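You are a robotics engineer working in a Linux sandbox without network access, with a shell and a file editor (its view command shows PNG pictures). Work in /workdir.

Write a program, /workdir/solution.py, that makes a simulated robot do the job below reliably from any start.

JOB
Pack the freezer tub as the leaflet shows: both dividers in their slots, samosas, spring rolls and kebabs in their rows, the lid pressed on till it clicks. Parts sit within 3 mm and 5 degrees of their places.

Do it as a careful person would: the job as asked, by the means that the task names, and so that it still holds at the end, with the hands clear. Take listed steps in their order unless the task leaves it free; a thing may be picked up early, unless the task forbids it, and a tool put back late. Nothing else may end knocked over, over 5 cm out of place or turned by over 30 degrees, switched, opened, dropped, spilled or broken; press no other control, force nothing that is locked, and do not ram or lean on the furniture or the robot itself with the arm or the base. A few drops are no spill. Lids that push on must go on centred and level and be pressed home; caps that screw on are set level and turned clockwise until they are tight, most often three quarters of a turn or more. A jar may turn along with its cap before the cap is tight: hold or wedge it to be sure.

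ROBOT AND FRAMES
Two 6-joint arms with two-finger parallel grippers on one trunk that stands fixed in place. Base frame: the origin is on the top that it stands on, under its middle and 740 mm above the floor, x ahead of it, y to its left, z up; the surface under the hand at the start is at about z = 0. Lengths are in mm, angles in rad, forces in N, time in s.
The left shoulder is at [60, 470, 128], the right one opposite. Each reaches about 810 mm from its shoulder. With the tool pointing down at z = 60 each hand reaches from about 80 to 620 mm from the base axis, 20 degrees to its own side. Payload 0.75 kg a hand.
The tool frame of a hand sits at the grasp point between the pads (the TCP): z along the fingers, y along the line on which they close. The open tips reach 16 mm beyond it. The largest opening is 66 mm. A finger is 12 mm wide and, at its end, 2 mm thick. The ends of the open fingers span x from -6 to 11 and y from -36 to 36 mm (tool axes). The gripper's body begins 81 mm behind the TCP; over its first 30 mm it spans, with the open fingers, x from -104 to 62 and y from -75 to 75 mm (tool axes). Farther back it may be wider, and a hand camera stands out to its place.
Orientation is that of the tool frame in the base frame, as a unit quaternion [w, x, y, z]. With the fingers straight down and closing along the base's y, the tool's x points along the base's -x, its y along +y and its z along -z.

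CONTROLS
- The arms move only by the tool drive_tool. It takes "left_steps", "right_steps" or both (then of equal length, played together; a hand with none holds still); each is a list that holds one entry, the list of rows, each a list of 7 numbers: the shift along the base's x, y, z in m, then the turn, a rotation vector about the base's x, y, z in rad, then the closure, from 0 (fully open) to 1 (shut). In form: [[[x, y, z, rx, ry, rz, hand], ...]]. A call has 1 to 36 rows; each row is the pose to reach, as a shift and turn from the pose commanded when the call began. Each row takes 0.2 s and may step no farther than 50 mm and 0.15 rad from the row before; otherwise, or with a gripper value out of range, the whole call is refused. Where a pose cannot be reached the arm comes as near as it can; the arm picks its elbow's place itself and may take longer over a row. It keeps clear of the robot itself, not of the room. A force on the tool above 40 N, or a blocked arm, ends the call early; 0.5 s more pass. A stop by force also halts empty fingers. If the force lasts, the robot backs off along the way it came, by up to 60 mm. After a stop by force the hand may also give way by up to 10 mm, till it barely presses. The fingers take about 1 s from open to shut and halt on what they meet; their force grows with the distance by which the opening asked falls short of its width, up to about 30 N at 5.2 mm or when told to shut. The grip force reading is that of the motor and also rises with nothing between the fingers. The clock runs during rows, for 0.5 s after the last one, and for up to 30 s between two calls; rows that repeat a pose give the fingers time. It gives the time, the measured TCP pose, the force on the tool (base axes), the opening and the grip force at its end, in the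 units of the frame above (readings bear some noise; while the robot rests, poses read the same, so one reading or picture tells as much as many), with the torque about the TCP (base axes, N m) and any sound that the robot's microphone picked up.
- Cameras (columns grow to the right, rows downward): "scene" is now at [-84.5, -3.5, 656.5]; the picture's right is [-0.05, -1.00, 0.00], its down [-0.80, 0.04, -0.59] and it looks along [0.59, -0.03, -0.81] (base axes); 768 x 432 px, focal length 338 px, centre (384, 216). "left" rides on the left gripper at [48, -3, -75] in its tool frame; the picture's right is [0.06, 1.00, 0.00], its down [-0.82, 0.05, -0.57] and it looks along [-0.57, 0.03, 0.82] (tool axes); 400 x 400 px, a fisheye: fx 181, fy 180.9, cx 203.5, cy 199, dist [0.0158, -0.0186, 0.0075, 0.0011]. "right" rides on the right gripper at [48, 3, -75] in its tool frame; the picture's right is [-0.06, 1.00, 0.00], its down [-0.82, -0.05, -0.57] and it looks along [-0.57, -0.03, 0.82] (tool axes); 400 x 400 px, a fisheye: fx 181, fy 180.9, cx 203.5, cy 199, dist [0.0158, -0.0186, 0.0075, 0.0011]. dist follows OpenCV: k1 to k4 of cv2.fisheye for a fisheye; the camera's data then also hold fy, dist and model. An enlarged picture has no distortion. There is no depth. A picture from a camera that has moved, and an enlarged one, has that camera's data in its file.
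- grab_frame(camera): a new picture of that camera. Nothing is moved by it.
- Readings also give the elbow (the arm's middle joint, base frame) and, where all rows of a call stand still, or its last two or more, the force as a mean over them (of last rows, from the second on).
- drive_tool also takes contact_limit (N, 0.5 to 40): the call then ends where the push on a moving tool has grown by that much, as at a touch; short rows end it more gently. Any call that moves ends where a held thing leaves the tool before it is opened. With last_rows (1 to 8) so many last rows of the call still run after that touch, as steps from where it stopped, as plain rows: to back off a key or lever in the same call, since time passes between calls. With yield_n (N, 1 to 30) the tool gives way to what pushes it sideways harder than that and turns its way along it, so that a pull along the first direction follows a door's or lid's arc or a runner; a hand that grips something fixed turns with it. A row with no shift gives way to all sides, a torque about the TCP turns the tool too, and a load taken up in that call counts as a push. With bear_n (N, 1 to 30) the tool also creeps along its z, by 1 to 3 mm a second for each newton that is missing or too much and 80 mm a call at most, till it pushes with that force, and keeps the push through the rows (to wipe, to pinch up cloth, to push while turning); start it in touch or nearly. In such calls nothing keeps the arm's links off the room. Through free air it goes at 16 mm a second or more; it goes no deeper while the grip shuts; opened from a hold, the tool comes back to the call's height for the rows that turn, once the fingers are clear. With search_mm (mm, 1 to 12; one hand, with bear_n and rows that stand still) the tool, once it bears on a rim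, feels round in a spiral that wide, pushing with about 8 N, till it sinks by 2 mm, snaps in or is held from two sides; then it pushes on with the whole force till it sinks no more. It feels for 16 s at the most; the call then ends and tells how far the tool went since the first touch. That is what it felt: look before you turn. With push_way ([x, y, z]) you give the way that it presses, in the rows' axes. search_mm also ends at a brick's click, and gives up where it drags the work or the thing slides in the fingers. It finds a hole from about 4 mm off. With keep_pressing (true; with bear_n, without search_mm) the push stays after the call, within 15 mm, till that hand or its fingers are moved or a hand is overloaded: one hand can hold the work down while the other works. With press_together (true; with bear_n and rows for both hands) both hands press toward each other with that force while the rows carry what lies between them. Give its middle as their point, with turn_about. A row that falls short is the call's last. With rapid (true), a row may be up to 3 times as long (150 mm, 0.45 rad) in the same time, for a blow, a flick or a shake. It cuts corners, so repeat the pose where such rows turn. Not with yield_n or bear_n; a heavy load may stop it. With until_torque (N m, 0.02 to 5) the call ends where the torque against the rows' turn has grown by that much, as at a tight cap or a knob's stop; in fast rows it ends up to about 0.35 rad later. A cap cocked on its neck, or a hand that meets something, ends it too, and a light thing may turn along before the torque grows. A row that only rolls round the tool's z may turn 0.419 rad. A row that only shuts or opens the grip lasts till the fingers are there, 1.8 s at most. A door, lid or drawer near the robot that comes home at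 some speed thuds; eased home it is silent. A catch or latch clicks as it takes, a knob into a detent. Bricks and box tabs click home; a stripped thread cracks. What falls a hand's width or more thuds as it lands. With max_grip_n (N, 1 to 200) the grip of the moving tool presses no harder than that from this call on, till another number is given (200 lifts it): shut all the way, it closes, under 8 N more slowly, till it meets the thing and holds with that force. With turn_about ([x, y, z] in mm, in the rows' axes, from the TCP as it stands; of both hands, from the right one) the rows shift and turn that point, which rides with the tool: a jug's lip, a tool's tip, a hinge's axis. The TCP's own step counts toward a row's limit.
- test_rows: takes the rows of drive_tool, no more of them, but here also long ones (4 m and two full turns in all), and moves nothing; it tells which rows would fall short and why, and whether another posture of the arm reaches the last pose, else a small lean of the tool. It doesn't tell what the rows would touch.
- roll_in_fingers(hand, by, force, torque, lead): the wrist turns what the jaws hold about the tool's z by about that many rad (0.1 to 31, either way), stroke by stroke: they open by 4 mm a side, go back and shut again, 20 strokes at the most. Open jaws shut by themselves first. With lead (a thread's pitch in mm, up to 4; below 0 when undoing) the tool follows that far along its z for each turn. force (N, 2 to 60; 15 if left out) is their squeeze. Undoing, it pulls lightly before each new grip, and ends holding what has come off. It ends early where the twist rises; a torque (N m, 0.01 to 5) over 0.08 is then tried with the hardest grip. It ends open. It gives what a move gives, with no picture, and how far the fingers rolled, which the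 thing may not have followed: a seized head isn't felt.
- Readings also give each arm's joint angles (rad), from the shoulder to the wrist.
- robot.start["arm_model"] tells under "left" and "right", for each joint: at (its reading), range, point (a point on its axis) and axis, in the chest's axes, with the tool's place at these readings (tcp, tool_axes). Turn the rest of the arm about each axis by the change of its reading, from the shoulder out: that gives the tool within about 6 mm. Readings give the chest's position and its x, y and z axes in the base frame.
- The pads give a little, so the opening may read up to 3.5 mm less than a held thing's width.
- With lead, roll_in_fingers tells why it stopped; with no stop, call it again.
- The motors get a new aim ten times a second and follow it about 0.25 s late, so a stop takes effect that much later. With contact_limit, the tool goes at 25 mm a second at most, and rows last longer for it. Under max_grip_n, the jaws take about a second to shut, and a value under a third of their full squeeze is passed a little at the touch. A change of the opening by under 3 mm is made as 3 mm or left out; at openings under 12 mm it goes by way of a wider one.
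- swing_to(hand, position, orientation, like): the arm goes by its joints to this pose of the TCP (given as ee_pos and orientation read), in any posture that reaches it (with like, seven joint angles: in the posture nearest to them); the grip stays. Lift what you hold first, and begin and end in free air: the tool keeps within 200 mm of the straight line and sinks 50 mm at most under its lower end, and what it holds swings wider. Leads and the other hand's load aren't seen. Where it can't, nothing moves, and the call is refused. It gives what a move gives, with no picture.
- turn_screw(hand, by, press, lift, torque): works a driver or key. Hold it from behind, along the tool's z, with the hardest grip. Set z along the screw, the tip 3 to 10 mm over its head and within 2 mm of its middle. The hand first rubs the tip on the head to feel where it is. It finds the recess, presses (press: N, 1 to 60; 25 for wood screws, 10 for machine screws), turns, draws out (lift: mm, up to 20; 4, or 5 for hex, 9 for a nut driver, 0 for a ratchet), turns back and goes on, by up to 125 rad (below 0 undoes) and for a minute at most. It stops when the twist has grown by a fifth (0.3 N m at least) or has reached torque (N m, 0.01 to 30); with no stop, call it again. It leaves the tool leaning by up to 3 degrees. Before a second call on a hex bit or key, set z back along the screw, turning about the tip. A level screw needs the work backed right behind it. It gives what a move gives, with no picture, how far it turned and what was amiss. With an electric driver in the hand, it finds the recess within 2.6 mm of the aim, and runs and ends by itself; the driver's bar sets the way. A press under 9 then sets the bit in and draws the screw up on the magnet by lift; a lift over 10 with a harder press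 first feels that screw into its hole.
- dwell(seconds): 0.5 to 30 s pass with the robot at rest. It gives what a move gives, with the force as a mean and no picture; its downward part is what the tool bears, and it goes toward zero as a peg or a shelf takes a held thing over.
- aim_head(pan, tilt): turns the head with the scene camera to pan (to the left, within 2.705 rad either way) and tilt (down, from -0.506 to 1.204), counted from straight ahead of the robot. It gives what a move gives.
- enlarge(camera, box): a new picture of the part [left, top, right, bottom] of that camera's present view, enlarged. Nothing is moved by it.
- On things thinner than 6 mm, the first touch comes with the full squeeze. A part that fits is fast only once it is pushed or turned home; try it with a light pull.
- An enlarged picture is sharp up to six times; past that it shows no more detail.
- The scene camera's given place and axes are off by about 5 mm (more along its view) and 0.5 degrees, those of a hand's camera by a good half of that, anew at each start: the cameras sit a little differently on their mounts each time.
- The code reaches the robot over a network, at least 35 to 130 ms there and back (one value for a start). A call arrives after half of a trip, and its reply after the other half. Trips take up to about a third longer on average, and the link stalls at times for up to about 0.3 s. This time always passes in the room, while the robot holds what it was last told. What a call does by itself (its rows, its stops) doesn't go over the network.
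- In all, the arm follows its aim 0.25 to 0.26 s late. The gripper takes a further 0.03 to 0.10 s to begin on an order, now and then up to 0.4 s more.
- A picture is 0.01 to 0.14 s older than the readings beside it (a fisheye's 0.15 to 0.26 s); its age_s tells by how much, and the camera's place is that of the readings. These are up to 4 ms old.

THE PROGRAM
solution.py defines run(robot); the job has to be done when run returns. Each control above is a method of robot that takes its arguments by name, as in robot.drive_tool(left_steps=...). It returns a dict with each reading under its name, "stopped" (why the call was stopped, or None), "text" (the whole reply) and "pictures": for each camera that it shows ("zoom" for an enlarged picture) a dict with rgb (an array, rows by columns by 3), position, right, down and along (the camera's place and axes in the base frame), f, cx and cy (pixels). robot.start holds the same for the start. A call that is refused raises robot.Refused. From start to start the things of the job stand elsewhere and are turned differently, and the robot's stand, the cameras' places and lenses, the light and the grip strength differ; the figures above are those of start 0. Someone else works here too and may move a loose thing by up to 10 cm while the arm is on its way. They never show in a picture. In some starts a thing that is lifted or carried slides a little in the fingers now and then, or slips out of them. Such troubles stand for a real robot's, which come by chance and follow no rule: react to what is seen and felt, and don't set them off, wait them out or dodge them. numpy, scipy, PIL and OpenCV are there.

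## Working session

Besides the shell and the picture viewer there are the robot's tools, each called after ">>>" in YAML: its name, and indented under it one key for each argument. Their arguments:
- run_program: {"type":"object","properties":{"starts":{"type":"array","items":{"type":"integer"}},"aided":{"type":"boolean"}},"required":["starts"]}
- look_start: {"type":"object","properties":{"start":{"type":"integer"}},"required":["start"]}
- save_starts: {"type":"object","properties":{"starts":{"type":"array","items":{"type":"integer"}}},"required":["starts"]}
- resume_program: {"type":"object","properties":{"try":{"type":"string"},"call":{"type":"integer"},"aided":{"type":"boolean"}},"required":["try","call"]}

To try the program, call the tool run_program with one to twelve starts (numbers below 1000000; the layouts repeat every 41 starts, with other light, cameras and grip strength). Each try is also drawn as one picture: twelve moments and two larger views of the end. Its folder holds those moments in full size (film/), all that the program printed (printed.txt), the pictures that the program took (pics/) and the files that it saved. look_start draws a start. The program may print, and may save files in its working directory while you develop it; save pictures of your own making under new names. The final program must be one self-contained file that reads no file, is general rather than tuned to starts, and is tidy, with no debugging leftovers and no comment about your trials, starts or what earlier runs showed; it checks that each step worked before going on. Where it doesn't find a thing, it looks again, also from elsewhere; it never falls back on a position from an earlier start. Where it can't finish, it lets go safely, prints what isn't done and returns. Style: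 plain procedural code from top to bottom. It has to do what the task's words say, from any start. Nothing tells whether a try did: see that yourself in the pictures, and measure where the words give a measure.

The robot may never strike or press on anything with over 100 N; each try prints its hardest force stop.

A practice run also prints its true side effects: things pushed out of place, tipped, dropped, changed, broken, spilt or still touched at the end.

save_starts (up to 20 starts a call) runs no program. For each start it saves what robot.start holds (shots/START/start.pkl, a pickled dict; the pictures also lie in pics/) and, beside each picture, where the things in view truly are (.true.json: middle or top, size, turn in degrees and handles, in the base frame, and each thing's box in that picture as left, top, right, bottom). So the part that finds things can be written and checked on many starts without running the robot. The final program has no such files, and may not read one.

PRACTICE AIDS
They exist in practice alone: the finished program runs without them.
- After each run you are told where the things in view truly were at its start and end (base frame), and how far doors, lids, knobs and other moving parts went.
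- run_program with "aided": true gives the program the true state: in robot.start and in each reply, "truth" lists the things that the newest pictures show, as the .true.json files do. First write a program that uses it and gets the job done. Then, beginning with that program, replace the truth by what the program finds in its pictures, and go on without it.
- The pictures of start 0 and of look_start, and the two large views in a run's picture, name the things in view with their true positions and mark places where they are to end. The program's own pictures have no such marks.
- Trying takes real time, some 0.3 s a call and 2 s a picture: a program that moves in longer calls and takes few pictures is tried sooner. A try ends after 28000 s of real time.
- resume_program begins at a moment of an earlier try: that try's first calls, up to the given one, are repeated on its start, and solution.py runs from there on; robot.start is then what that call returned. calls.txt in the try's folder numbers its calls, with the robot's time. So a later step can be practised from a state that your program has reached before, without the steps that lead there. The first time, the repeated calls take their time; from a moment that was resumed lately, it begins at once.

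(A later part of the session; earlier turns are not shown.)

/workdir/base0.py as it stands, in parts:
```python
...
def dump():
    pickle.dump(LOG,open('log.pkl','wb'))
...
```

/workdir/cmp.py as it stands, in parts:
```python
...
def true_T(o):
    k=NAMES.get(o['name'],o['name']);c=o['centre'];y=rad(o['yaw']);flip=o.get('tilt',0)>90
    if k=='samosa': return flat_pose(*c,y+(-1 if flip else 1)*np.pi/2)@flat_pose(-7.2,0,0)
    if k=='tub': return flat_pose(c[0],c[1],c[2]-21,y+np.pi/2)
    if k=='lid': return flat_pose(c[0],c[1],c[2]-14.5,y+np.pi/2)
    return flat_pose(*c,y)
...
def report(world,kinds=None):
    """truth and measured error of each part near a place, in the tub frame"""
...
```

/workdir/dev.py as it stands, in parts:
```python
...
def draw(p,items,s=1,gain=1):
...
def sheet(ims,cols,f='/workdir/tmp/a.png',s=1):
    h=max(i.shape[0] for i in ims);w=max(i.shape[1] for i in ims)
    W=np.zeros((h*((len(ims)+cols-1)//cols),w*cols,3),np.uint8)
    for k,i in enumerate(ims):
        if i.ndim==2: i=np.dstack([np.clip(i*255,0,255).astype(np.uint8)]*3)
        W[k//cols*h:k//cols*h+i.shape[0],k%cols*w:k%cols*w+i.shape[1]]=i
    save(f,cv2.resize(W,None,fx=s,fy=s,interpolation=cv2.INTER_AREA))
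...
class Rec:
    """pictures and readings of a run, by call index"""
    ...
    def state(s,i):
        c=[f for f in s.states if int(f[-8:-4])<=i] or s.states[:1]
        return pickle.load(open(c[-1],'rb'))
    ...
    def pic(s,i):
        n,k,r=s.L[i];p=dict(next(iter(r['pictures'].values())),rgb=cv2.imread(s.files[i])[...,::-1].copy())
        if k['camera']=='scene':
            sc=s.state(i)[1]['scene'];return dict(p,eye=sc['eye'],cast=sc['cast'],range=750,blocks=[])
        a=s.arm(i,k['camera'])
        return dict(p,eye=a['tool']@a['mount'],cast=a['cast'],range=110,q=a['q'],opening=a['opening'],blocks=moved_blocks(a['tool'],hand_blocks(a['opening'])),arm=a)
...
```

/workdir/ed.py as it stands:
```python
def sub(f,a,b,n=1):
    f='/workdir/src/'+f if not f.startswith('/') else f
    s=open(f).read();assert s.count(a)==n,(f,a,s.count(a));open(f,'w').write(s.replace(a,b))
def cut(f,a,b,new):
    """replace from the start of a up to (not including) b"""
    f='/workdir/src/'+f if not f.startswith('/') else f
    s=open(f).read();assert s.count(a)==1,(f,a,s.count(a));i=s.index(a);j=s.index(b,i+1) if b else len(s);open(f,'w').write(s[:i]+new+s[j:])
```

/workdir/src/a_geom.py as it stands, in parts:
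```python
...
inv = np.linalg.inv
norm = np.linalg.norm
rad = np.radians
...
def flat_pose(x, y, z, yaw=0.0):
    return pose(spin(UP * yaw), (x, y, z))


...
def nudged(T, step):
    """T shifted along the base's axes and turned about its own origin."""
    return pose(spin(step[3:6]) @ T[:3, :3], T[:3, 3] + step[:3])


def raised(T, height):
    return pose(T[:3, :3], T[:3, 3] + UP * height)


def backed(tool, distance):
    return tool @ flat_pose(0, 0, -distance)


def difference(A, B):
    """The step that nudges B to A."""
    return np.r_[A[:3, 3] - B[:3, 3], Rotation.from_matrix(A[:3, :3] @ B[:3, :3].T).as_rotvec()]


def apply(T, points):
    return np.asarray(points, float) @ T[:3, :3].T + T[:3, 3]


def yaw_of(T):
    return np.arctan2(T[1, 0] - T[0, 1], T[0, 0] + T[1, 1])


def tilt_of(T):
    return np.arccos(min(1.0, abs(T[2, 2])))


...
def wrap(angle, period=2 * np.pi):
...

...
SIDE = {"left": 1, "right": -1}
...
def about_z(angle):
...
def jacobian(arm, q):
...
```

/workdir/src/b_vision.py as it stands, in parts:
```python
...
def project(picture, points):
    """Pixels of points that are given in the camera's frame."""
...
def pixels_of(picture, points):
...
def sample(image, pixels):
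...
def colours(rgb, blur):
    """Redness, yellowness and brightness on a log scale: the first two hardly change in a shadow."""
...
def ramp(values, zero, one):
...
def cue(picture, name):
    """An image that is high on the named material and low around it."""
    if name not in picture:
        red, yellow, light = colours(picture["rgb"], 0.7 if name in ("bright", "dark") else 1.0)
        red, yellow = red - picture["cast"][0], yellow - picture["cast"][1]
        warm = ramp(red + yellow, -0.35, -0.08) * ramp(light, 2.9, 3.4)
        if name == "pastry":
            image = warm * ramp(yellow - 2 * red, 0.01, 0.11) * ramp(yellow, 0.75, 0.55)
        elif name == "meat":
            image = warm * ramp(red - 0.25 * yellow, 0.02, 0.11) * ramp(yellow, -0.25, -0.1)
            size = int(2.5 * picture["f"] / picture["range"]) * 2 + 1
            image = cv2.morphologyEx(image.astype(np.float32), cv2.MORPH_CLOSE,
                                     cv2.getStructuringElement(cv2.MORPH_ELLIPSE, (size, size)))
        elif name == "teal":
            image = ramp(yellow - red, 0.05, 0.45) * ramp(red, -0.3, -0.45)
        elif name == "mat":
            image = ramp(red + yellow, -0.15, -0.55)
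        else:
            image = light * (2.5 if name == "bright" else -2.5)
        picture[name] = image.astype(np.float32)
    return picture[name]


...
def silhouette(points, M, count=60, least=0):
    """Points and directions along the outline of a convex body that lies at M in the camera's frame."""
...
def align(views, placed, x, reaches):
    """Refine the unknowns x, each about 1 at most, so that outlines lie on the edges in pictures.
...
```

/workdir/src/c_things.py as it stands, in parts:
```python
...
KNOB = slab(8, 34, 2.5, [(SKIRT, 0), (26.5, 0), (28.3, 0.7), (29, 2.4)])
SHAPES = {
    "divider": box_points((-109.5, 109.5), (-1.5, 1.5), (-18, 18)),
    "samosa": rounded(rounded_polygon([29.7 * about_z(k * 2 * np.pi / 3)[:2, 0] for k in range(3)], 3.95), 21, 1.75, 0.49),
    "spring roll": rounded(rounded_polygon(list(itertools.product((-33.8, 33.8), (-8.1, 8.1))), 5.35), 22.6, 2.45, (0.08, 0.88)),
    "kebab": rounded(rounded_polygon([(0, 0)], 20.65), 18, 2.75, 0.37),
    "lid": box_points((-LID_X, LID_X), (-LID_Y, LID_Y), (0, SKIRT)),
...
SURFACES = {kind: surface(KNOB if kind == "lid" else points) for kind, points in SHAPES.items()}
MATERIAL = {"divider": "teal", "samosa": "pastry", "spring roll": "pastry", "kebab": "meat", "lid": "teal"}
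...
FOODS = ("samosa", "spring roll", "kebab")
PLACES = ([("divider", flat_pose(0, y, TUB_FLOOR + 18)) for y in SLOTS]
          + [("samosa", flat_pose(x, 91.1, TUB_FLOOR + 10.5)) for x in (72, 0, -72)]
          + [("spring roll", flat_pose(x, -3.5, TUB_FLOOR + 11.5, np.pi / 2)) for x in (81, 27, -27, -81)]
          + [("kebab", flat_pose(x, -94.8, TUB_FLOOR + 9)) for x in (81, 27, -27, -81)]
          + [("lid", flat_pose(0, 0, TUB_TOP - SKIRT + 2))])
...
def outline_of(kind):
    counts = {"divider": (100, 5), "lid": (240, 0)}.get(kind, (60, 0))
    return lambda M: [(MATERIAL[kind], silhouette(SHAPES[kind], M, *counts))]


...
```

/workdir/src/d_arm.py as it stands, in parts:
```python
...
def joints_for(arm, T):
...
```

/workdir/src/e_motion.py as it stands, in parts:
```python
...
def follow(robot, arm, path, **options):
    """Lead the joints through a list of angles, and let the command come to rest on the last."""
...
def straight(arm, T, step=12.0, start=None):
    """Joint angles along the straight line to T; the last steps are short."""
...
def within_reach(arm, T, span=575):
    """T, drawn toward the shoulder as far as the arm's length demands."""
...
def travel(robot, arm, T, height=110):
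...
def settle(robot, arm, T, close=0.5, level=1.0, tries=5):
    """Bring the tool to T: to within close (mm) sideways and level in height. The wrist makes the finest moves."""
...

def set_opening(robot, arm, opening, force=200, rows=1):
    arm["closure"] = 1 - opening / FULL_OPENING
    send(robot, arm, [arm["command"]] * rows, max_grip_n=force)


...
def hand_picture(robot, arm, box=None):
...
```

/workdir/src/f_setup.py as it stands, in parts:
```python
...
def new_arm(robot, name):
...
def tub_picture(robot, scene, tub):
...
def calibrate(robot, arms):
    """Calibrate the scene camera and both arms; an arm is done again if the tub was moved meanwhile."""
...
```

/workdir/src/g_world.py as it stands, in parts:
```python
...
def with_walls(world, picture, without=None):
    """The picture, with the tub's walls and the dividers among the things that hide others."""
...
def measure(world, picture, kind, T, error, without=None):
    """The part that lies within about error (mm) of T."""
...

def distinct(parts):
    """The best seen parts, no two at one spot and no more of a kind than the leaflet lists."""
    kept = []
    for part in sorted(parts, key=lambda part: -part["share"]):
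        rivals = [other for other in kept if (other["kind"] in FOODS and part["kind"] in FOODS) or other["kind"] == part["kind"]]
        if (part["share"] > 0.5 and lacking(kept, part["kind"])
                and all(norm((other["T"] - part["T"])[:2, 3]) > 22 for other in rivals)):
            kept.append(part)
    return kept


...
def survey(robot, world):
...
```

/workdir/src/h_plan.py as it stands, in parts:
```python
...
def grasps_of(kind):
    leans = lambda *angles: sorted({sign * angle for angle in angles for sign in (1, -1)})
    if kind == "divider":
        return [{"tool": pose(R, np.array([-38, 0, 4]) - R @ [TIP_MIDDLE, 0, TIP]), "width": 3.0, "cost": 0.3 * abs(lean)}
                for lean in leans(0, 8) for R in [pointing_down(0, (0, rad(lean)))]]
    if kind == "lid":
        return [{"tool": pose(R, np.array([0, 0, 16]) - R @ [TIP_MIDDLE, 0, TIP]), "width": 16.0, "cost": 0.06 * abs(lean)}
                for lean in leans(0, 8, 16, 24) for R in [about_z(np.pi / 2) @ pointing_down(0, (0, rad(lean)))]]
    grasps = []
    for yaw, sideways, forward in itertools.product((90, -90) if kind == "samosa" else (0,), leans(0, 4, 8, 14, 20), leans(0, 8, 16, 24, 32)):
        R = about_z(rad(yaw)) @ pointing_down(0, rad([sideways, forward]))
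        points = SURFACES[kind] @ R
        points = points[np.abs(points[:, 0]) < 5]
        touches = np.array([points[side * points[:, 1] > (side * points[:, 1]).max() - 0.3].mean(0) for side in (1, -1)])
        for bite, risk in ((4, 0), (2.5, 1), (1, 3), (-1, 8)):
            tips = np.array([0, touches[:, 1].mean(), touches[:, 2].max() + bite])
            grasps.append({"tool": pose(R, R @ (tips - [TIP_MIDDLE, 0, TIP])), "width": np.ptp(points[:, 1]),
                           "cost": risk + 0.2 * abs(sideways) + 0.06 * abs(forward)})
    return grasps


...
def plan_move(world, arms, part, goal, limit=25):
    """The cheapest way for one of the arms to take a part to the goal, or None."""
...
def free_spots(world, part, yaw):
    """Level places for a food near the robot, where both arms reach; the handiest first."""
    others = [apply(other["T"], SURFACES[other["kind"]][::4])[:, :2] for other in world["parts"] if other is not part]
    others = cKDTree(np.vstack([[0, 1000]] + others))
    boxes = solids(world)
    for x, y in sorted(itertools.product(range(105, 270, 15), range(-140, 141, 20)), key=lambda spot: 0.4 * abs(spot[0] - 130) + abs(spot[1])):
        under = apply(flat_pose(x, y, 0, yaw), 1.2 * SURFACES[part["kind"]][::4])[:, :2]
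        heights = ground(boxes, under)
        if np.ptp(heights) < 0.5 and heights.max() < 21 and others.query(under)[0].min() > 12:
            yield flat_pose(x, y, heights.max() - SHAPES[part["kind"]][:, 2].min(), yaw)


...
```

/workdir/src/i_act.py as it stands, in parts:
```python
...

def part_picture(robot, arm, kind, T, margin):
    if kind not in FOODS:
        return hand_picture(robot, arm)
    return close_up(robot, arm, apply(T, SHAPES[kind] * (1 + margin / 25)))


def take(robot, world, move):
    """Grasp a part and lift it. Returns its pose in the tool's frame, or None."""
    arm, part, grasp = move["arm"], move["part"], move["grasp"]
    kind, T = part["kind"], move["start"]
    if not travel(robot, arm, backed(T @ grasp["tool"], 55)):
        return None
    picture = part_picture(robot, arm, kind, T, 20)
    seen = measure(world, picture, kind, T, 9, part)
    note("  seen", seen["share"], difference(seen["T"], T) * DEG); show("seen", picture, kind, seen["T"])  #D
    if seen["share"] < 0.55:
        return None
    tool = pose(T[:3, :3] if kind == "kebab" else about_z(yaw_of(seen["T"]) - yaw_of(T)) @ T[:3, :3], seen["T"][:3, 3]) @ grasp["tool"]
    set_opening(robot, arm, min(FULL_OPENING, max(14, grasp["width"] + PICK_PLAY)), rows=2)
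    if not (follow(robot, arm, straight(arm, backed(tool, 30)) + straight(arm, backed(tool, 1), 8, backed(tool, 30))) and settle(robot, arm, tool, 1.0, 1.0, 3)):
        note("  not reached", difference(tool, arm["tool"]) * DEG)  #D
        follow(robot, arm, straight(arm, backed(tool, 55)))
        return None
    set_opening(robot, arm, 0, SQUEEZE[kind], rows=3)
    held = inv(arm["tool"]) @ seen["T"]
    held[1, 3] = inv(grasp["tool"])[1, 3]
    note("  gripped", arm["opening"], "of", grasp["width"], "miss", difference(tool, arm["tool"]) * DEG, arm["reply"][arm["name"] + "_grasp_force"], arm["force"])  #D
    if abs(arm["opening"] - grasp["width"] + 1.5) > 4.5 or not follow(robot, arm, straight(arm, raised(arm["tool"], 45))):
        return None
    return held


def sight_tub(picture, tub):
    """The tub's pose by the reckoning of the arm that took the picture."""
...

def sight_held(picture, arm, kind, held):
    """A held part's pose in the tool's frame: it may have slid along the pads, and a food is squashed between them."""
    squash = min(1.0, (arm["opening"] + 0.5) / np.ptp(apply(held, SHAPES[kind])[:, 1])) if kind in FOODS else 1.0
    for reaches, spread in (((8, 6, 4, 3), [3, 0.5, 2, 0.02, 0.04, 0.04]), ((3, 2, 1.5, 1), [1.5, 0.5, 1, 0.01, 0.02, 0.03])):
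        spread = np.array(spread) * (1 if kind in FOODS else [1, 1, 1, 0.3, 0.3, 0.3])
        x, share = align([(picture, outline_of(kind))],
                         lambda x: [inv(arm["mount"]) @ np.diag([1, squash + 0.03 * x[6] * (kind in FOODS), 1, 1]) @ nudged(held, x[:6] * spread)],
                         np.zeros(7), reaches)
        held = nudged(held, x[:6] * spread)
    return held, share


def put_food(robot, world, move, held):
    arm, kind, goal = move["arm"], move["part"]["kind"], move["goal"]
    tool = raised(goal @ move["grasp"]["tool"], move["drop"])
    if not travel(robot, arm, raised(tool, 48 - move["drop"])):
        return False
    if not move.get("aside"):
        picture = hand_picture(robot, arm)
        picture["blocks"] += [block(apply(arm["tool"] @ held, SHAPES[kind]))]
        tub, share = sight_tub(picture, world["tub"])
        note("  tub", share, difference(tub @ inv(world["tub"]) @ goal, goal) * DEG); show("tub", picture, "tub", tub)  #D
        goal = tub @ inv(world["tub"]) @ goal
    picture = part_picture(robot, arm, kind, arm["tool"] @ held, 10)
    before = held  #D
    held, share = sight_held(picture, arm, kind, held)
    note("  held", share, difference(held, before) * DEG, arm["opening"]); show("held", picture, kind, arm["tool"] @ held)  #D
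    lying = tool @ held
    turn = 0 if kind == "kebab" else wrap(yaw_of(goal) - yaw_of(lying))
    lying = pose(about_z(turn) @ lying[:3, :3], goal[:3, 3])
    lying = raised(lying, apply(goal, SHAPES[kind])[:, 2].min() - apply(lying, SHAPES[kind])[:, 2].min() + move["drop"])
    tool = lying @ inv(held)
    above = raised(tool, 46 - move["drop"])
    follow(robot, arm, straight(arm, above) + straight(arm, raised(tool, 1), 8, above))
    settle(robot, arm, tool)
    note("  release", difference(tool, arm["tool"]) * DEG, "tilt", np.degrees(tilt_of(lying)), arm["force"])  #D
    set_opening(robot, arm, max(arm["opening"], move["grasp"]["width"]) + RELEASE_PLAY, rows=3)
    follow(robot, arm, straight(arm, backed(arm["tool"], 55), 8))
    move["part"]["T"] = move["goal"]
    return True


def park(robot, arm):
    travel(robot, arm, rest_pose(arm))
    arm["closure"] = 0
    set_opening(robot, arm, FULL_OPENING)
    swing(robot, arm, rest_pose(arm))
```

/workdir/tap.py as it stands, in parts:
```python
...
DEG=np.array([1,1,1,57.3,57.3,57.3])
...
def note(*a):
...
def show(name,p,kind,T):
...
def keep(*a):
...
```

```bash
cd /workdir && for s in 0 4 10; do echo == $s; sed 's/\.0//g' runs/018_start$s/notes.txt | cut -c1-185 | tail -n +3; done
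```

```text
== 0
  74 divider [ 0. 49.] left from [245.4  -3.6  37.6] cost 0 lean 0 0.41
  77   seen 1 [-1.8 -0.4 -2.4  0.   0.1 -0.2]
  82   gripped 1.9 of 3 miss [-0.1 -0.1 -0.2  0.2 -0.3 -0.2] 30.6 [-0.8  0.8  0.3]
  86   tub 0.99 [ 0.6 -0.7  0.   0.1 -0.1 -0. ]
  86   held 0.99 [ 0.5  0.3  0.5 -0.9 -0.2  0. ] 1.9
  90   hover [-0.1  0.2  0.4  0.1  0.  -0.1] [([403, 40, 78], 0, 1), ([205, -8, 38], -90, 0)]
  91   tub 0.96 [ 0.6 -0.7 -0.1  0.1 -0.1 -0. ]
  91   held 1 [ 0.8  0.1  0.2 -0.8 -0.2  0. ] 1.9
  92   hover [ 0.1  0.3  0.8 -0.  -0.2  0.2] [([403, 40, 77], 0, 2), ([205, -8, 38], -90, 0)]
  95   down 33 [ 1.  -1.   0.6 -0.2 -0.1  0.2] [-3.4  5.3 -1.7] [([402, 41, 70], 0, 2), ([205, -8, 38], -90, 0)] [([402, -8, 33], -90, 0)]
  96   down 25 [ 0.6 -0.6 -0.  -0.3 -0.1  0.3] [ 1.1 -0.4 -0.1] [([403, 41, 62], 0, 2), ([205, -8, 38], -90, 0)] [([402, -8, 33], -90, 0)]
  97   down 12 [ 0.3 -0.3  1.1 -0.2 -0.1  0.1] [ 1.4 -1.9 -0.5] [([403, 41, 48], 0, 2), ([205, -8, 38], -90, 0)] [([403, -8, 33], -90, 0)]
  98   down 0 [ 0.2 -0.3 -0.9 -0.  -0.   0.2] [-1.   2.5 -0.7] [([403, 41, 38], 0, 2), ([205, -8, 38], -90, 0)] [([403, -9, 33], -90, 0)]
  99   down -3 [ 0.  -0.3 -0.4 -0.   0.1  0. ] [-1.8  2.2 -1.9] [([403, 40, 35], 0, 1), ([205, -8, 38], -90, 0)] [([403, -9, 33], -90, 0)]
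 108     = divider [ 0. 49.] true [0. 0. 0. 0.] 0 scene [-197.7    0.5    3.8   89.5] 0.59
 108 divider [  0. -56.] right from [203.3  45.   37.8] cost 0 lean 0 0.41
 111   seen 0 [0. 0. 0. 0. 0. 0.]
== 4
  74 divider [ 0. 49.] right from [248.5 -55.   37.8] cost 0.13 lean 0 0.22
  77   seen 1 [-2.   0.1 -1.9 -0.   0.  -0.3]
  81   gripped 2 of 3 miss [ 0.1  0.2 -1.   0.1 -0.2 -0. ] 20.1 [-0.5 -1.8 -0.7]
  85   tub 0.99 [ 0.3  0.7  0.1  0.1 -0.  -0. ]
  85   held 0.97 [ 1.1 -0.9  1.4  0.8 -0.1  0.1] 2
  91   hover [ 0.6  0.9 -0.8  0.3 -0.3  0.2] [([402, -9, 80], 180, 1), ([205, -58, 38], -90, 0)]
  92   tub 0.96 [0.1 0.5 0.  0.1 0.  0.1]
  92   held 0.99 [ 0.1 -0.2  1.2  0.7 -0.1  0. ] 2
  95   hover [-0.1  0.2 -0.1  0.1 -0.1 -0.1] [([403, -8, 80], -180, 2), ([205, -58, 38], -90, 0)]
  98   down 33 [ 1.4  1.5  3.3  0.4 -0.3  0.2] [-1.4 -3.7 -1.8] [([402, -10, 69], -180, 1), ([205, -58, 38], -90, 0)] [([402, -58, 33], -90, 0)]
  99   down 25 [ 0.5  1.   0.9  0.3 -0.2  0.1] [-2.9 -6.1 -1.4] [([403, -9, 63], 180, 1), ([205, -58, 38], -90, 0)] [([402, -58, 33], -90, 0)]
 100   down 12 [-0.1  0.4 -0.8  0.1  0.   0.2] [-3.5 -3.9 -1.7] [([403, -9, 52], 180, 1), ([205, -58, 38], -90, 0)] [([402, -57, 33], -90, 0)]
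 101   down 0 [ 0.7  0.3 -0.   0.1  0.   0.2] [-2.2 -1.8 -2.1] [([402, -8, 39], 180, 1), ([205, -58, 38], -90, 0)] [([402, -57, 33], -90, 0)]
 102   down -3 [ 1.  -0.1  0.3 -0.1 -0.3  0.2] [-3.1 -3.7 -2.5] [([402, -8, 36], 180, 1), ([205, -58, 38], -90, 0)] [([402, -57, 33], -90, 0)]
 111     = divider [ 0. 49.] true [0. 0. 0. 0.] 0 scene [-0.5 -0.1 -0.   0. ] 1
 111 divider [  0. -56.] right from [207.1 -55.2  36.2] cost 01 lean 0 08
 114   seen 1 [-0.3 -0.1 -2.2 -0.  -0.  -0.5]
 117   gripped 2 of 3 miss [ 0.2 -0.2 -0.   0.1  0.1  0. ] 19.9 [-0.4  0.  -0.6]
 121   tub 0.94 [ 0.5  0.1 -0.1  0.  -0.   0.2]
 121   held 0.94 [ 1.9 -0.9  1.1  0.8 -0.   0.2] 2
 123   hover [ 0.3  0.1 -0.   0.1 -0.4  0.1] [([402, -8, 34], 180, 0), ([403, -112, 81], -180, 1)]
 124   tub 0.95 [ 0.5  0.3 -0.   0.  -0.   0.1]
 124   held 0.99 [ 0.  -0.4  1.4  0.8  0.   0.1] 2
 128   hover [ 0.2  0.2 -0.3  0.3  0.  -0.1] [([402, -8, 34], 180, 0), ([404, -112, 83], -180, 1)]
 131   down 33 [ 0.2 -1.1  1.1  0.1 -0.1  0. ] [ 1.3  0.7 -0.2] [([402, -8, 34], 180, 0), ([404, -111, 73], -180, 1)] [([402, -57, 33], -90, 0)]
 132   down 25 [ 0.  -1.1 -3.  -0.3  0.1 -0.2] [1.8 3.  7.2] [([402, -8, 34], 180, 0), ([404, -111, 70], -180, 2)] [([402, -57, 33], -90, 0)]
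 133   down 12 [  0.2  -2.7 -15.6  -1.2   0.9   0. ] [-3.9 -4.8 15.1] [([402, -8, 34], 180, 0), ([404, -109, 70], 180, 1)] [([403, -57, 33], -90, 0)]
 134   down 0 [  1.5  -4.3 -10.8  -1.1   0.6   0.1] [-4.3 -2.3  8.8] [([402, -8, 34], -180, 0), ([402, -108, 58], 179, 6)] [([403, -57, 33], -90, 0)]
 135   down -3 [  1.3  -4.3 -13.7  -1.3   0.8   0.1] [-5.9 -4.6 12.1] [([402, -8, 34], -180, 0), ([402, -108, 58], 179, 6)] [([403, -57, 33], -90, 0)]
 144     = divider [ 0. 49.] true [-1.  0.  0.  0.] 0 scene [-0.8 -0.1 -0.1 -0. ] 1
== 10
  75 divider [ 0. 49.] right from [ 250.1 -103.8   37.7] cost 0 lean 0 0.32
  78   seen 1 [-0.8  1.2 -1.9 -0.   0.  -1.5]
  82   gripped 1.9 of 3 miss [-0.3 -0.5 -0.3 -0.1 -0.   0. ] 32.9 [-1.8 -0.8  0.9]
  86   tub 0.99 [ 0.5  1.3  1.1  0.1 -0.   0. ]
  86   held 1 [ 0.2 -0.3  0.4 -0.  -0.4  0.3] 1.9
  91   hover [-0.1  0.3 -0.9 -0.  -0.3  0. ] [([401, -59, 76], 180, 5), ([205, -108, 38], -90, 0)]
  92   tub 0.99 [ 0.3  0.7  0.3  0.1 -0.   0.1]
  92   held 0.86 [ 1.7 -0.   1.4 -0.  -0.   0. ] 1.9
  98   hover [-0.3  0.7 -0.5  0.3  0.2  0.1] [([404, -60, 77], 180, 5), ([205, -108, 38], -90, 0)]
 101   down 33 [ 0.1  0.3  3.   0.3 -0.1 -0.1] [-0.4 -0.8 -2.1] [([403, -59, 65], -180, 5), ([205, -108, 38], -90, 0)] [([402, -108, 33], -90, 0)]
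 102   down 25 [ 0.1 -0.5 -1.8 -0.   0.   0. ] [1.2 1.6 0.2] [([403, -59, 62], 180, 5), ([205, -108, 38], -90, 0)] [([402, -108, 33], -90, 0)]
 103   down 12 [ 0.8 -0.5 -3.2 -0.3  0.1 -0.1] [-1.5 -2.7 -0.2] [([402, -59, 51], 180, 4), ([205, -108, 38], -90, 0)] [([402, -108, 33], -90, 0)]
 104   down 0 [ 0.9 -0.5 -0.6 -0.2  0.  -0.2] [-1.6 -2.5 -1.3] [([403, -58, 38], -180, 2), ([205, -108, 38], -90, 0)] [([403, -107, 33], -90, 0)]
 105   down -3 [ 0.8 -0.6 -0.7 -0.2  0.  -0.2] [-3.  -2.7 -1. ] [([403, -58, 35], -180, 1), ([205, -108, 38], -90, 0)] [([403, -107, 33], -90, 0)]
 114     = divider [ 0. 49.] true [ 0. -1.  0.  0.] 0 scene [-0.8  0.1 -0.  -0.1] 0.56
 114 divider [  0. -56.] right from [ 209.5 -103.3   36.8] cost 0 lean 0 0.17
 117   seen 1 [-0.1 -0.5 -4.9 -0.   0.  -0.8]
 121   gripped 1.9 of 3 miss [ 0.2 -0.4  0.3  0.   0.   0.2] 32.9 [ 0.  -1.7  0.6]
 125   tub 0.97 [0.7 0.5 0.2 0.1 0.  0.1]
 125   held 0.92 [ 1.  -0.3  1.1 -0.  -0.   0.5] 1.9
 127   hover [0.2 0.1 0.2 0.4 0.  0.1] [([403, -59, 34], -180, 0), ([404, -164, 83], 180, 1)]
 128   tub 0.96 [ 0.7  0.8  0.2  0.  -0.   0.2]
 128   held 0.9 [ 1.6  0.   1.2 -0.   0.  -0. ] 1.9
 132   hover [ 0.   0.  -0.6 -0.1 -0.1  0.1] [([403, -59, 34], -180, 0), ([405, -163, 85], 180, 0)]
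 135   down 33 [ 0.1  0.8  0.2  0.2 -0.1  0.2] [-0.7  1.7 -0.2] [([403, -59, 34], -180, 0), ([406, -164, 76], 180, 0)] [([403, -107, 33], -90, 0)]
 136   down 25 [-0.7 -0.3 -2.3 -0.1  0.1  0.1] [-3.1 -2.2 -0.4] [([403, -59, 34], -180, 0), ([406, -163, 71], 180, 1)] [([403, -107, 33], -90, 0)]
 137   down 12 [-1.5 -0.1 -0.5 -0.1  0.2 -0. ] [-1.3 -1.4  0.5] [([403, -59, 34], -180, 0), ([407, -163, 60], -180, 6)] [([403, -107, 33], -90, 0)]
 138   down 0 [-1.2 -0.5 -2.6 -0.3  0.3 -0.2] [-3.2 -3.3  0.4] [([403, -59, 34], -180, 0), ([407, -163, 53], -180, 10)] [([403, -107, 33], -90, 0)]
 139   down -3 [-1.3 -0.7 -5.5 -0.4  0.4 -0.1] [-2.9 -2.7  5.3] [([403, -58, 34], -180, 0), ([407, -163, 53], 180, 10)] [([403, -107, 33], -90, 0)]
 148     = divider [ 0. 49.] true [0. 0. 0. 0.] 0 scene [-0.9  0.1 -0.  -0.1] 0.54
 148     = divider [  0. -56.] true [ 4.  0. 19.  0.] 10 scene [-0.3 -3.4 -0.  -2.5] 0.57
```

```bash
cd /workdir && python - <<'EOF'
from dev import *
ims=[]
for s in (4,10):
    d='runs/018_start%d/'%s
    ims+=[cv2.imread(f)[...,::-1] for f in [sorted(glob.glob(d+'v*seen.jpg'))[-1],sorted(glob.glob(d+'v*held.jpg'))[-1]]+sorted(glob.glob(d+'end*'))[-2:]]
sheet(ims,4)
EOF
```

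```text
(no output)
```

View /workdir/tmp/a.png

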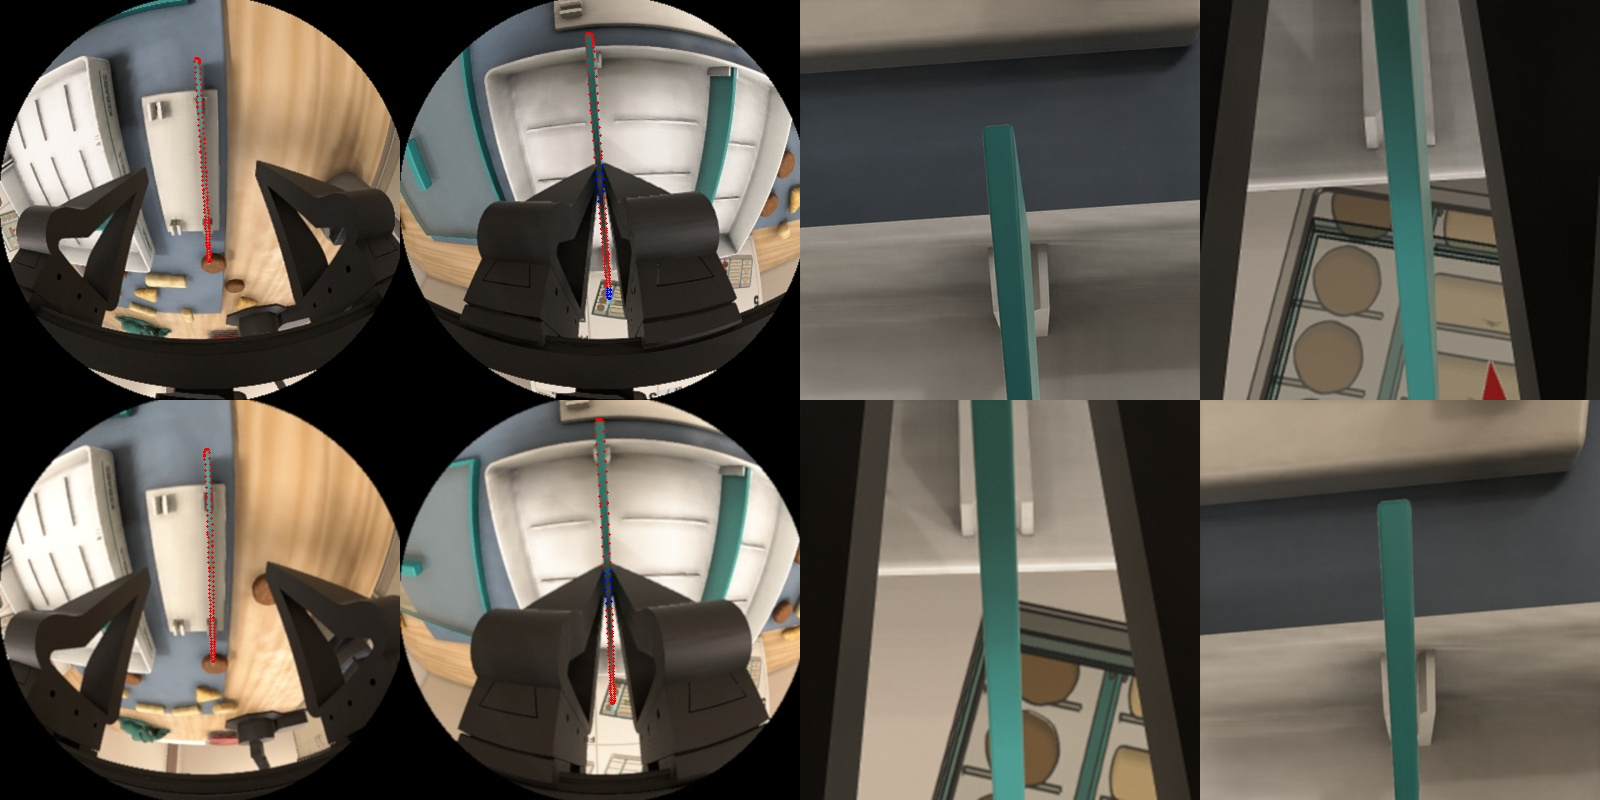

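```bash
cd /workdir && python - <<'EOF'
from dev import *
ims=[]
for s,i in ((0,106),(10,146)):
    R=Rec('runs/018_start%d'%s);p=R.pic(i);w=R.state(i+3)[1]
    print([(q['T'][:3,3],q['share']) for q in w['parts'] if q['kind']=='divider'])
    p=with_walls(dict(w,parts=[]),p)
    ims+=[draw(p,[(outline_of('divider'),w['tub']@PLACES[0][1])]),cue(p,'teal')]
    print(measure(dict(w,parts=[]),R.pic(i),'divider',w['tub']@PLACES[0][1],4)['share'])
sheet(ims,2)
EOF
```

```text
[(array([204.7 ,  -3.77,  36.01]), np.float64(0.9230769230769231)), (array([203.34,  45.05,  37.82]), np.float64(0.5923076923076923))]
0.5274725274725275
[(array([ 407.52, -160.91,   33.95]), np.float64(0.5714285714285714)), (array([406.55, -52.41,  33.98]), np.float64(0.5370370370370371))]
0.5164835164835165
```

View /workdir/tmp/a.png

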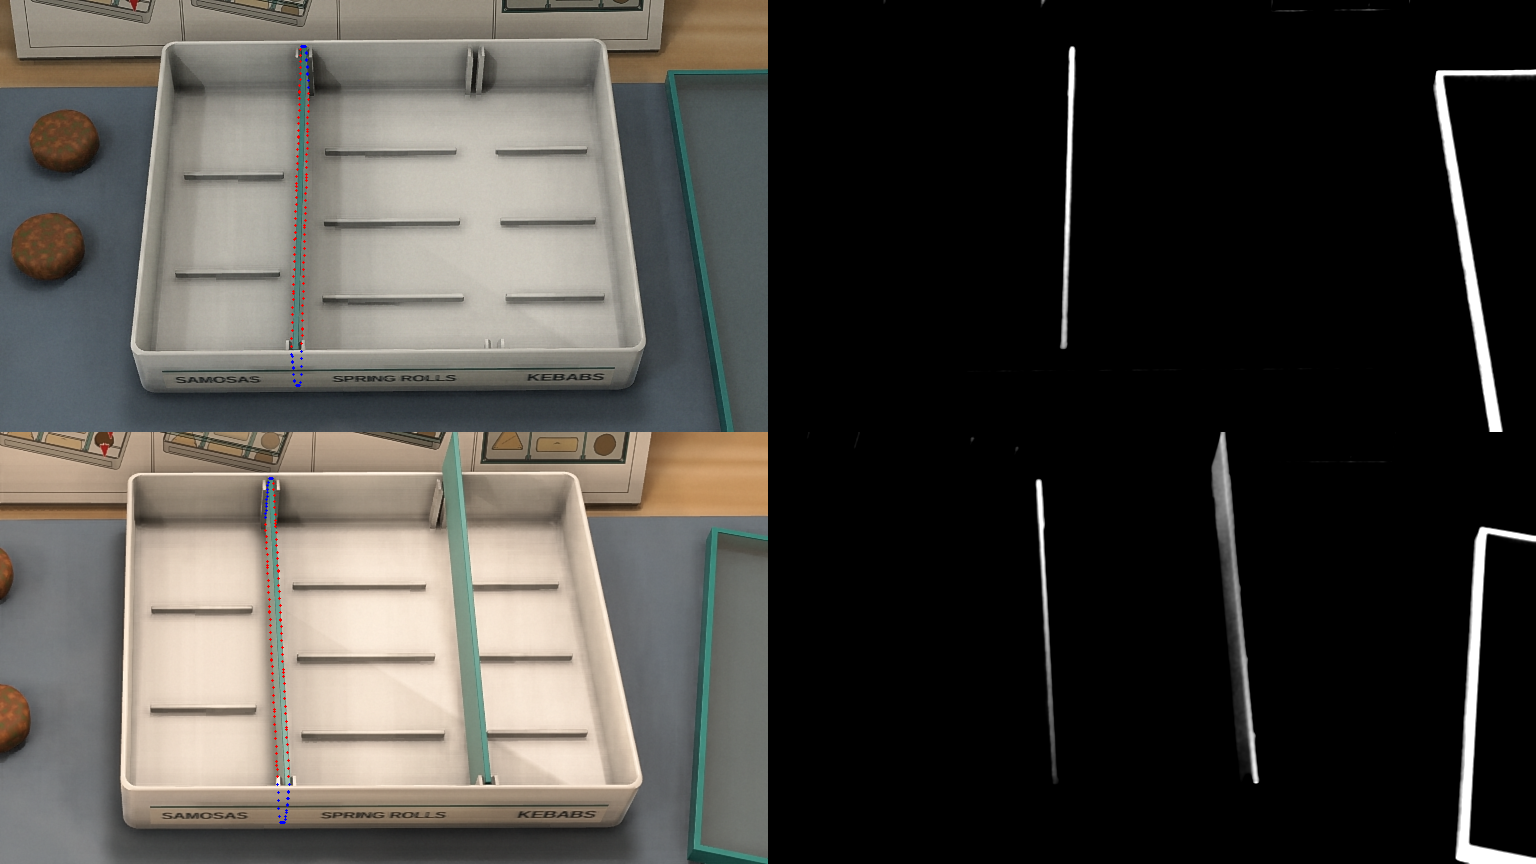

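```bash
cd /workdir && python - <<'EOF'
from dev import *
ims=[]
for s,i in ((0,106),(10,146),(4,142)):
    R=Rec('runs/018_start%d'%s);p=R.pic(i);w=R.state(i+3)[1]
    a,b,l=colours(p['rgb'],1.0);a=a-p['cast'][0];b=b-p['cast'][1]
    for x in (-60,60):
        px=pixels_of(p,apply(w['tub'],np.array([x,49,40.]))).round().astype(int)
        print(s,x,'r',a[px[1],px[0]-7:px[0]+10]);print('   y-r',(b-a)[px[1],px[0]-7:px[0]+10])
    ims+=[(ramp(b-a,-.05,.2)*ramp(a,-.17,-.25))[:,100:]]
    p=R.pic(i+2);a,b,l=colours(p['rgb'],1.0);a=a-p['cast'][0];b=b-p['cast'][1];ims+=[(ramp(b-a,-.05,.2)*ramp(a,-.17,-.25))[:,:668]]
sheet(ims,2,s=.7)
EOF
```

```text
0 -60 r [-0.2  -0.2  -0.2  -0.21 -0.25 -0.35 -0.5  -0.63 -0.67 -0.66 -0.59 -0.47 -0.36 -0.3  -0.27 -0.23 -0.2 ]
   y-r [-0.07 -0.07 -0.07 -0.06 -0.02  0.08  0.23  0.36  0.4   0.38  0.32  0.21  0.1   0.04  0.   -0.03 -0.06]
0 60 r [-0.21 -0.21 -0.21 -0.22 -0.28 -0.41 -0.62 -0.8  -0.87 -0.81 -0.65 -0.47 -0.35 -0.3  -0.26 -0.23 -0.21]
   y-r [-0.06 -0.06 -0.07 -0.06  0.    0.14  0.35  0.53  0.6   0.54  0.37  0.19  0.08  0.03 -0.   -0.03 -0.06]
10 -60 r [-0.29 -0.32 -0.34 -0.35 -0.38 -0.43 -0.48 -0.51 -0.5  -0.47 -0.4  -0.31 -0.24 -0.21 -0.19 -0.19 -0.19]
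   y-r [ 0.03  0.06  0.07  0.08  0.1   0.15  0.19  0.21  0.2   0.17  0.1   0.01 -0.06 -0.09 -0.1  -0.11 -0.11]
10 60 r [-0.26 -0.29 -0.3  -0.32 -0.39 -0.51 -0.65 -0.74 -0.73 -0.62 -0.44 -0.3  -0.23 -0.2  -0.19 -0.19 -0.19]
   y-r [ 0.01  0.03  0.04  0.06  0.12  0.24  0.37  0.45  0.45  0.33  0.15  0.   -0.07 -0.1  -0.11 -0.11 -0.11]
4 -60 r [-0.19 -0.19 -0.21 -0.26 -0.36 -0.48 -0.55 -0.57 -0.57 -0.54 -0.45 -0.31 -0.23 -0.2  -0.19 -0.19 -0.19]
   y-r [-0.08 -0.08 -0.06 -0.01  0.09  0.2   0.26  0.28  0.28  0.26  0.17  0.03 -0.05 -0.09 -0.09 -0.09 -0.09]
4 60 r [-0.19 -0.2  -0.23 -0.32 -0.46 -0.65 -0.8  -0.84 -0.77 -0.59 -0.38 -0.25 -0.2  -0.18 -0.18 -0.18 -0.18]
   y-r [-0.09 -0.08 -0.05  0.04  0.19  0.37  0.52  0.56  0.5   0.31  0.1  -0.03 -0.08 -0.09 -0.1  -0.1  -0.1 ]
```

View /workdir/tmp/a.png

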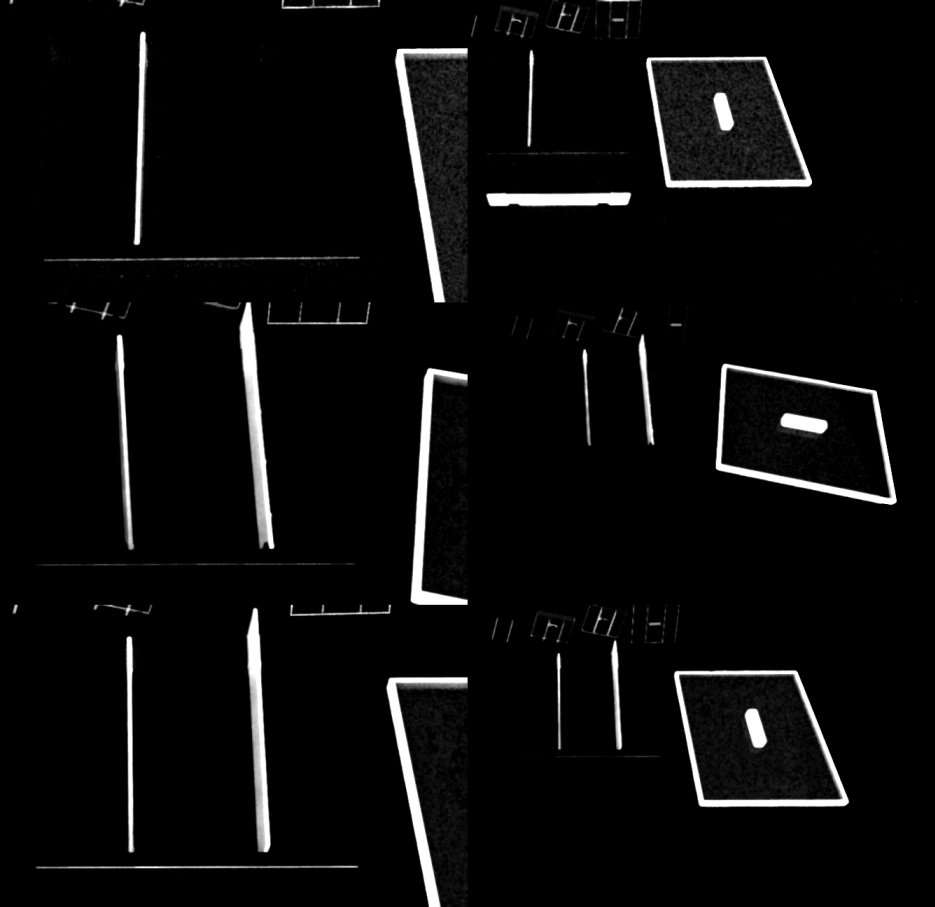

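```bash
cd /workdir && python - <<'EOF'
from ed import *
sub('b_vision.py','ramp(yellow - red, 0.05, 0.45) * ramp(red, -0.3, -0.45)','ramp(yellow - red, -0.03, 0.3) * ramp(red, -0.18, -0.28)')
sub('h_plan.py','np.array([-38, 0, 4])','np.array([0, 0, 4])')
sub('g_world.py','''and all(norm((other["T"] - part["T"])[:2, 3]) > 22 for other in rivals)):''','''and all(norm(footprint(other) - part["T"][:2, 3], axis=1).min() > 7 for other in rivals)):''')
sub('g_world.py','''def distinct(parts):''','''def footprint(part):
    return apply(part["T"], SURFACES[part["kind"]][::3])[:, :2]


def distinct(parts):''')
sub('h_plan.py','''    others = [apply(other["T"], SURFACES[other["kind"]][::4])[:, :2] for other in world["parts"] if other is not part]
    others = cKDTree(np.vstack([[0, 1000]] + others))''','''    others = cKDTree(np.vstack([[0, 1000]] + [footprint(other) for other in world["parts"] if other is not part]))''')
sub('e_motion.py','''def set_opening(''','''def wriggle(robot, arm, tool, top, bottom, radius, turns):
    """Sink from one height above a pose to another, while the wrist leads the tool round in widening circles."""
    path = []
    for share in np.arange(1, 8 * turns + 1) / (8 * turns):
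        q = joints_for(arm, raised(tool, top + share * (bottom - top)))
        circle = radius * min(1, 2 * share) * about_z(2 * np.pi * turns * share)[:, 0]
        path.append(q + np.r_[0, 0, 0, np.linalg.solve(jacobian(arm["name"], q)[[0, 1, 5], 3:], circle)])
    return follow(robot, arm, path + [joints_for(arm, raised(tool, bottom))])


def set_opening(''')
sub('i_act.py','''    if not travel(robot, arm, backed(T @ grasp["tool"], 55)):
        return None''','''    view = T @ grasp["tool"] @ flat_pose(*VIEW.get(kind, (0, 0, -55)))
    if not travel(robot, arm, within_reach(arm, view, 590)):
        return None''')
sub('i_act.py','''

def part_picture''','''VIEW = {"divider": (30, 20, -60), "lid": (35, 0, -110)}


def part_picture''')
sub('i_act.py','''    if not (follow(robot, arm, straight(arm, backed(tool, 30)) + straight(arm, backed(tool, 1), 8, backed(tool, 30))) and settle(robot, arm, tool, 1.0, 1.0, 3)):''','''    if not (follow(robot, arm, straight(arm, backed(tool, 28))) and settle(robot, arm, backed(tool, 28), 1.5, 3.0, 3)
            and follow(robot, arm, straight(arm, backed(tool, 1), 7)) and settle(robot, arm, tool, 0.8, 1.0, 3)):''')
cut('i_act.py','def sight_held','def put_food','''def sight_held(picture, arm, kind, held):
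    """A held part's pose in the tool's frame: it may have slid and turned between the pads, which squash a food."""
    camera, spread = inv(arm["mount"]), np.array(HELD_SPREAD[kind])
    squash = min(1.0, (arm["opening"] + 0.5) / np.ptp(apply(held, SHAPES[kind])[:, 1])) if kind in FOODS else 1.0
    if kind == "divider":
        pitched = [nudged(held, [0, 0, 0, 0, pitch, 0]) for pitch in rad(np.arange(-14, 14.1, 0.5))]
        ends = np.dstack(np.meshgrid(np.r_[100:107:2, 112:119:2] * -np.sign(held[0, 0]), np.arange(-3, 3.1), 18.0))
        teal = [sample(cue(picture, "teal"), project(picture, apply(camera @ T, ends))).max(0) for T in pitched]
        held = pitched[np.argmax(np.array(teal) @ np.repeat([1, -1], 4))]

    def placed(x):
        return [camera @ np.diag([1, squash + x[6] * spread[6], 1, 1]) @ nudged(held, x[:6] * spread[:6])]

    x, share = align([(picture, outline_of(kind))], placed, np.zeros(7), (8, 6, 4, 3, 2, 1.5, 1))
    return nudged(held, x[:6] * spread[:6]), share


''')
sub('i_act.py','''

def part_picture''','''HELD_SPREAD = dict.fromkeys(FOODS, (3, 0.5, 2, 0.02, 0.04, 0.04, 0.03)) | {
    "divider": (0.3, 0.5, 0.3, 0.006, 0.02, 0.015, 0.2), "lid": (2, 1, 2, 0.02, 0.04, 0.02, 1e-4)}


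def part_picture''')
sub('c_things.py','''    return lambda M: [(MATERIAL[kind], silhouette(SHAPES[kind], M, *counts))]''','''    bodies = [(SHAPES[kind], *counts)] + [(KNOB, 40, 0)] * (kind == "lid")
    return lambda M: [(MATERIAL[kind], silhouette(points, M, count, least)) for points, count, least in bodies]''')
sub('i_act.py','''def park(''','''def line_up(robot, world, move, held, height):
    """Hover above the goal and look at the tub and the held part. Returns the tool's pose for the goal, and the hold."""
    arm, kind = move["arm"], move["part"]["kind"]
    travel(robot, arm, raised(move["goal"] @ inv(held), height), 125)
    picture = hand_picture(robot, arm)
    before = held  #D
    held, share = sight_held(picture, arm, kind, held)
    note("  held", share, difference(held, before) * DEG, arm["opening"]); show("held", picture, kind, arm["tool"] @ held)  #D
    tub, share = sight_tub(picture, world["tub"])
    goal = tub @ inv(world["tub"]) @ move["goal"]
    note("  tub", share, difference(goal, move["goal"]) * DEG); show("tub", picture, "tub", tub)  #D
    return goal @ inv(held), held


def put_divider(robot, world, move, held):
    arm = move["arm"]
    for _ in range(4):
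        tool, held = line_up(robot, world, move, held, 50)
        follow(robot, arm, straight(arm, raised(tool, 42), 4))
        settle(robot, arm, raised(tool, 41))
        note("  hover", difference(raised(tool, 41), arm["tool"]) * DEG, rel("teal divider"))  #D
        wriggle(robot, arm, tool, 39, 23, 2.2, 4)
        note("  wriggled", difference(raised(tool, 23), arm["tool"]) * DEG, arm["force"], rel("teal divider"))  #D
        follow(robot, arm, straight(arm, raised(tool, -4), 4))
        note("  down", difference(tool, arm["tool"]) * DEG, arm["force"], rel("teal divider"))  #D
        if (arm["tool"] - tool)[2, 3] < 4:
            break
        follow(robot, arm, straight(arm, raised(tool, 55), 8))
    set_opening(robot, arm, 14, rows=3)
    follow(robot, arm, straight(arm, backed(arm["tool"], 55), 8))
    move["part"]["T"] = move["goal"]


def park(''')
EOF
cat >> cmp.py <<'EOF'
def rel(name):
    """true pose of the highest such thing in the tub's frame"""
    t=[o for o in TAP.truth or [] if o['name']==name];u=[o for o in TAP.truth or [] if o['name']=='freezer tub']
    if not(t and u): return None
    o=max(t,key=lambda o:(o['centre'][0]>300,o['centre'][2],-o['centre'][1]))
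    return np.r_[(inv(true_T(u[0]))@true_T(o))[:3,3],wrap(o['yaw']-u[0]['yaw'],90),o['tilt']],np.array(u[0]['centre'][:2]+[u[0]['yaw']])
EOF
cat > x9.py <<'EOF'
def run(robot):
    arms=[new_arm(robot,n) for n in SIDE]
    world=calibrate(robot,arms)
    survey(robot,world);keep(arms,world)
    for kind,place in PLACES[:2]+PLACES[-1:]:
        goal=world['tub']@place
        moves=[m for m in (plan_move(world,arms,p,goal) for p in world['parts'] if p['kind']==kind and (p['T'][0,3]<290 or kind=='lid')) if m]
        move=min(moves,key=lambda m:m['cost']);arm=move['arm'];g=move['grasp'];goal=move['goal']
        note(kind,place[:2,3],arm['name'],'from',move['start'][:3,3],'cost',move['cost'],'lean',np.degrees(tilt_of(g['tool'])),np.degrees(yaw_of(goal)))
        held=take(robot,world,move)
        if held is None: return
        if kind=='divider': put_divider(robot,world,move,held)
        else:
            tool,held=line_up(robot,world,move,held,45)
            keep(arms,world);pickle.dump((tool,held,move['goal'],arm['name']),open('lid.pkl','wb'))
            cv2.imwrite('lid0.png',tub_picture(robot,world['scene'],world['tub'])['rgb'][...,::-1])
            follow(robot,arm,straight(arm,raised(tool,14),6));settle(robot,arm,raised(tool,13))
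            note('  hover',difference(raised(tool,13),arm['tool'])*DEG,rel('clear lid'))
            cv2.imwrite('lid1.png',tub_picture(robot,world['scene'],world['tub'])['rgb'][...,::-1]);hand_picture(robot,arm)
            for h in (9,6,3,0,-5,-10,-16,-22,-30):
                ok=follow(robot,arm,straight(arm,raised(tool,h),3))
                note('  down',h,difference(tool,arm['tool'])*DEG,arm['force'],rel('clear lid'),[l for l in arm['reply']['text'].split('\n') if 'click' in l or 'sound' in l])
                if not ok: break
            follow(robot,arm,straight(arm,tool,6))
            set_opening(robot,arm,30,rows=3)
            follow(robot,arm,straight(arm,backed(arm['tool'],55),8))
        park(robot,arm);survey(robot,world);keep(arms,world);report(world,[kind])
EOF
./build.sh cmp.py x9.py tap.py
```

```text
(no output)
```

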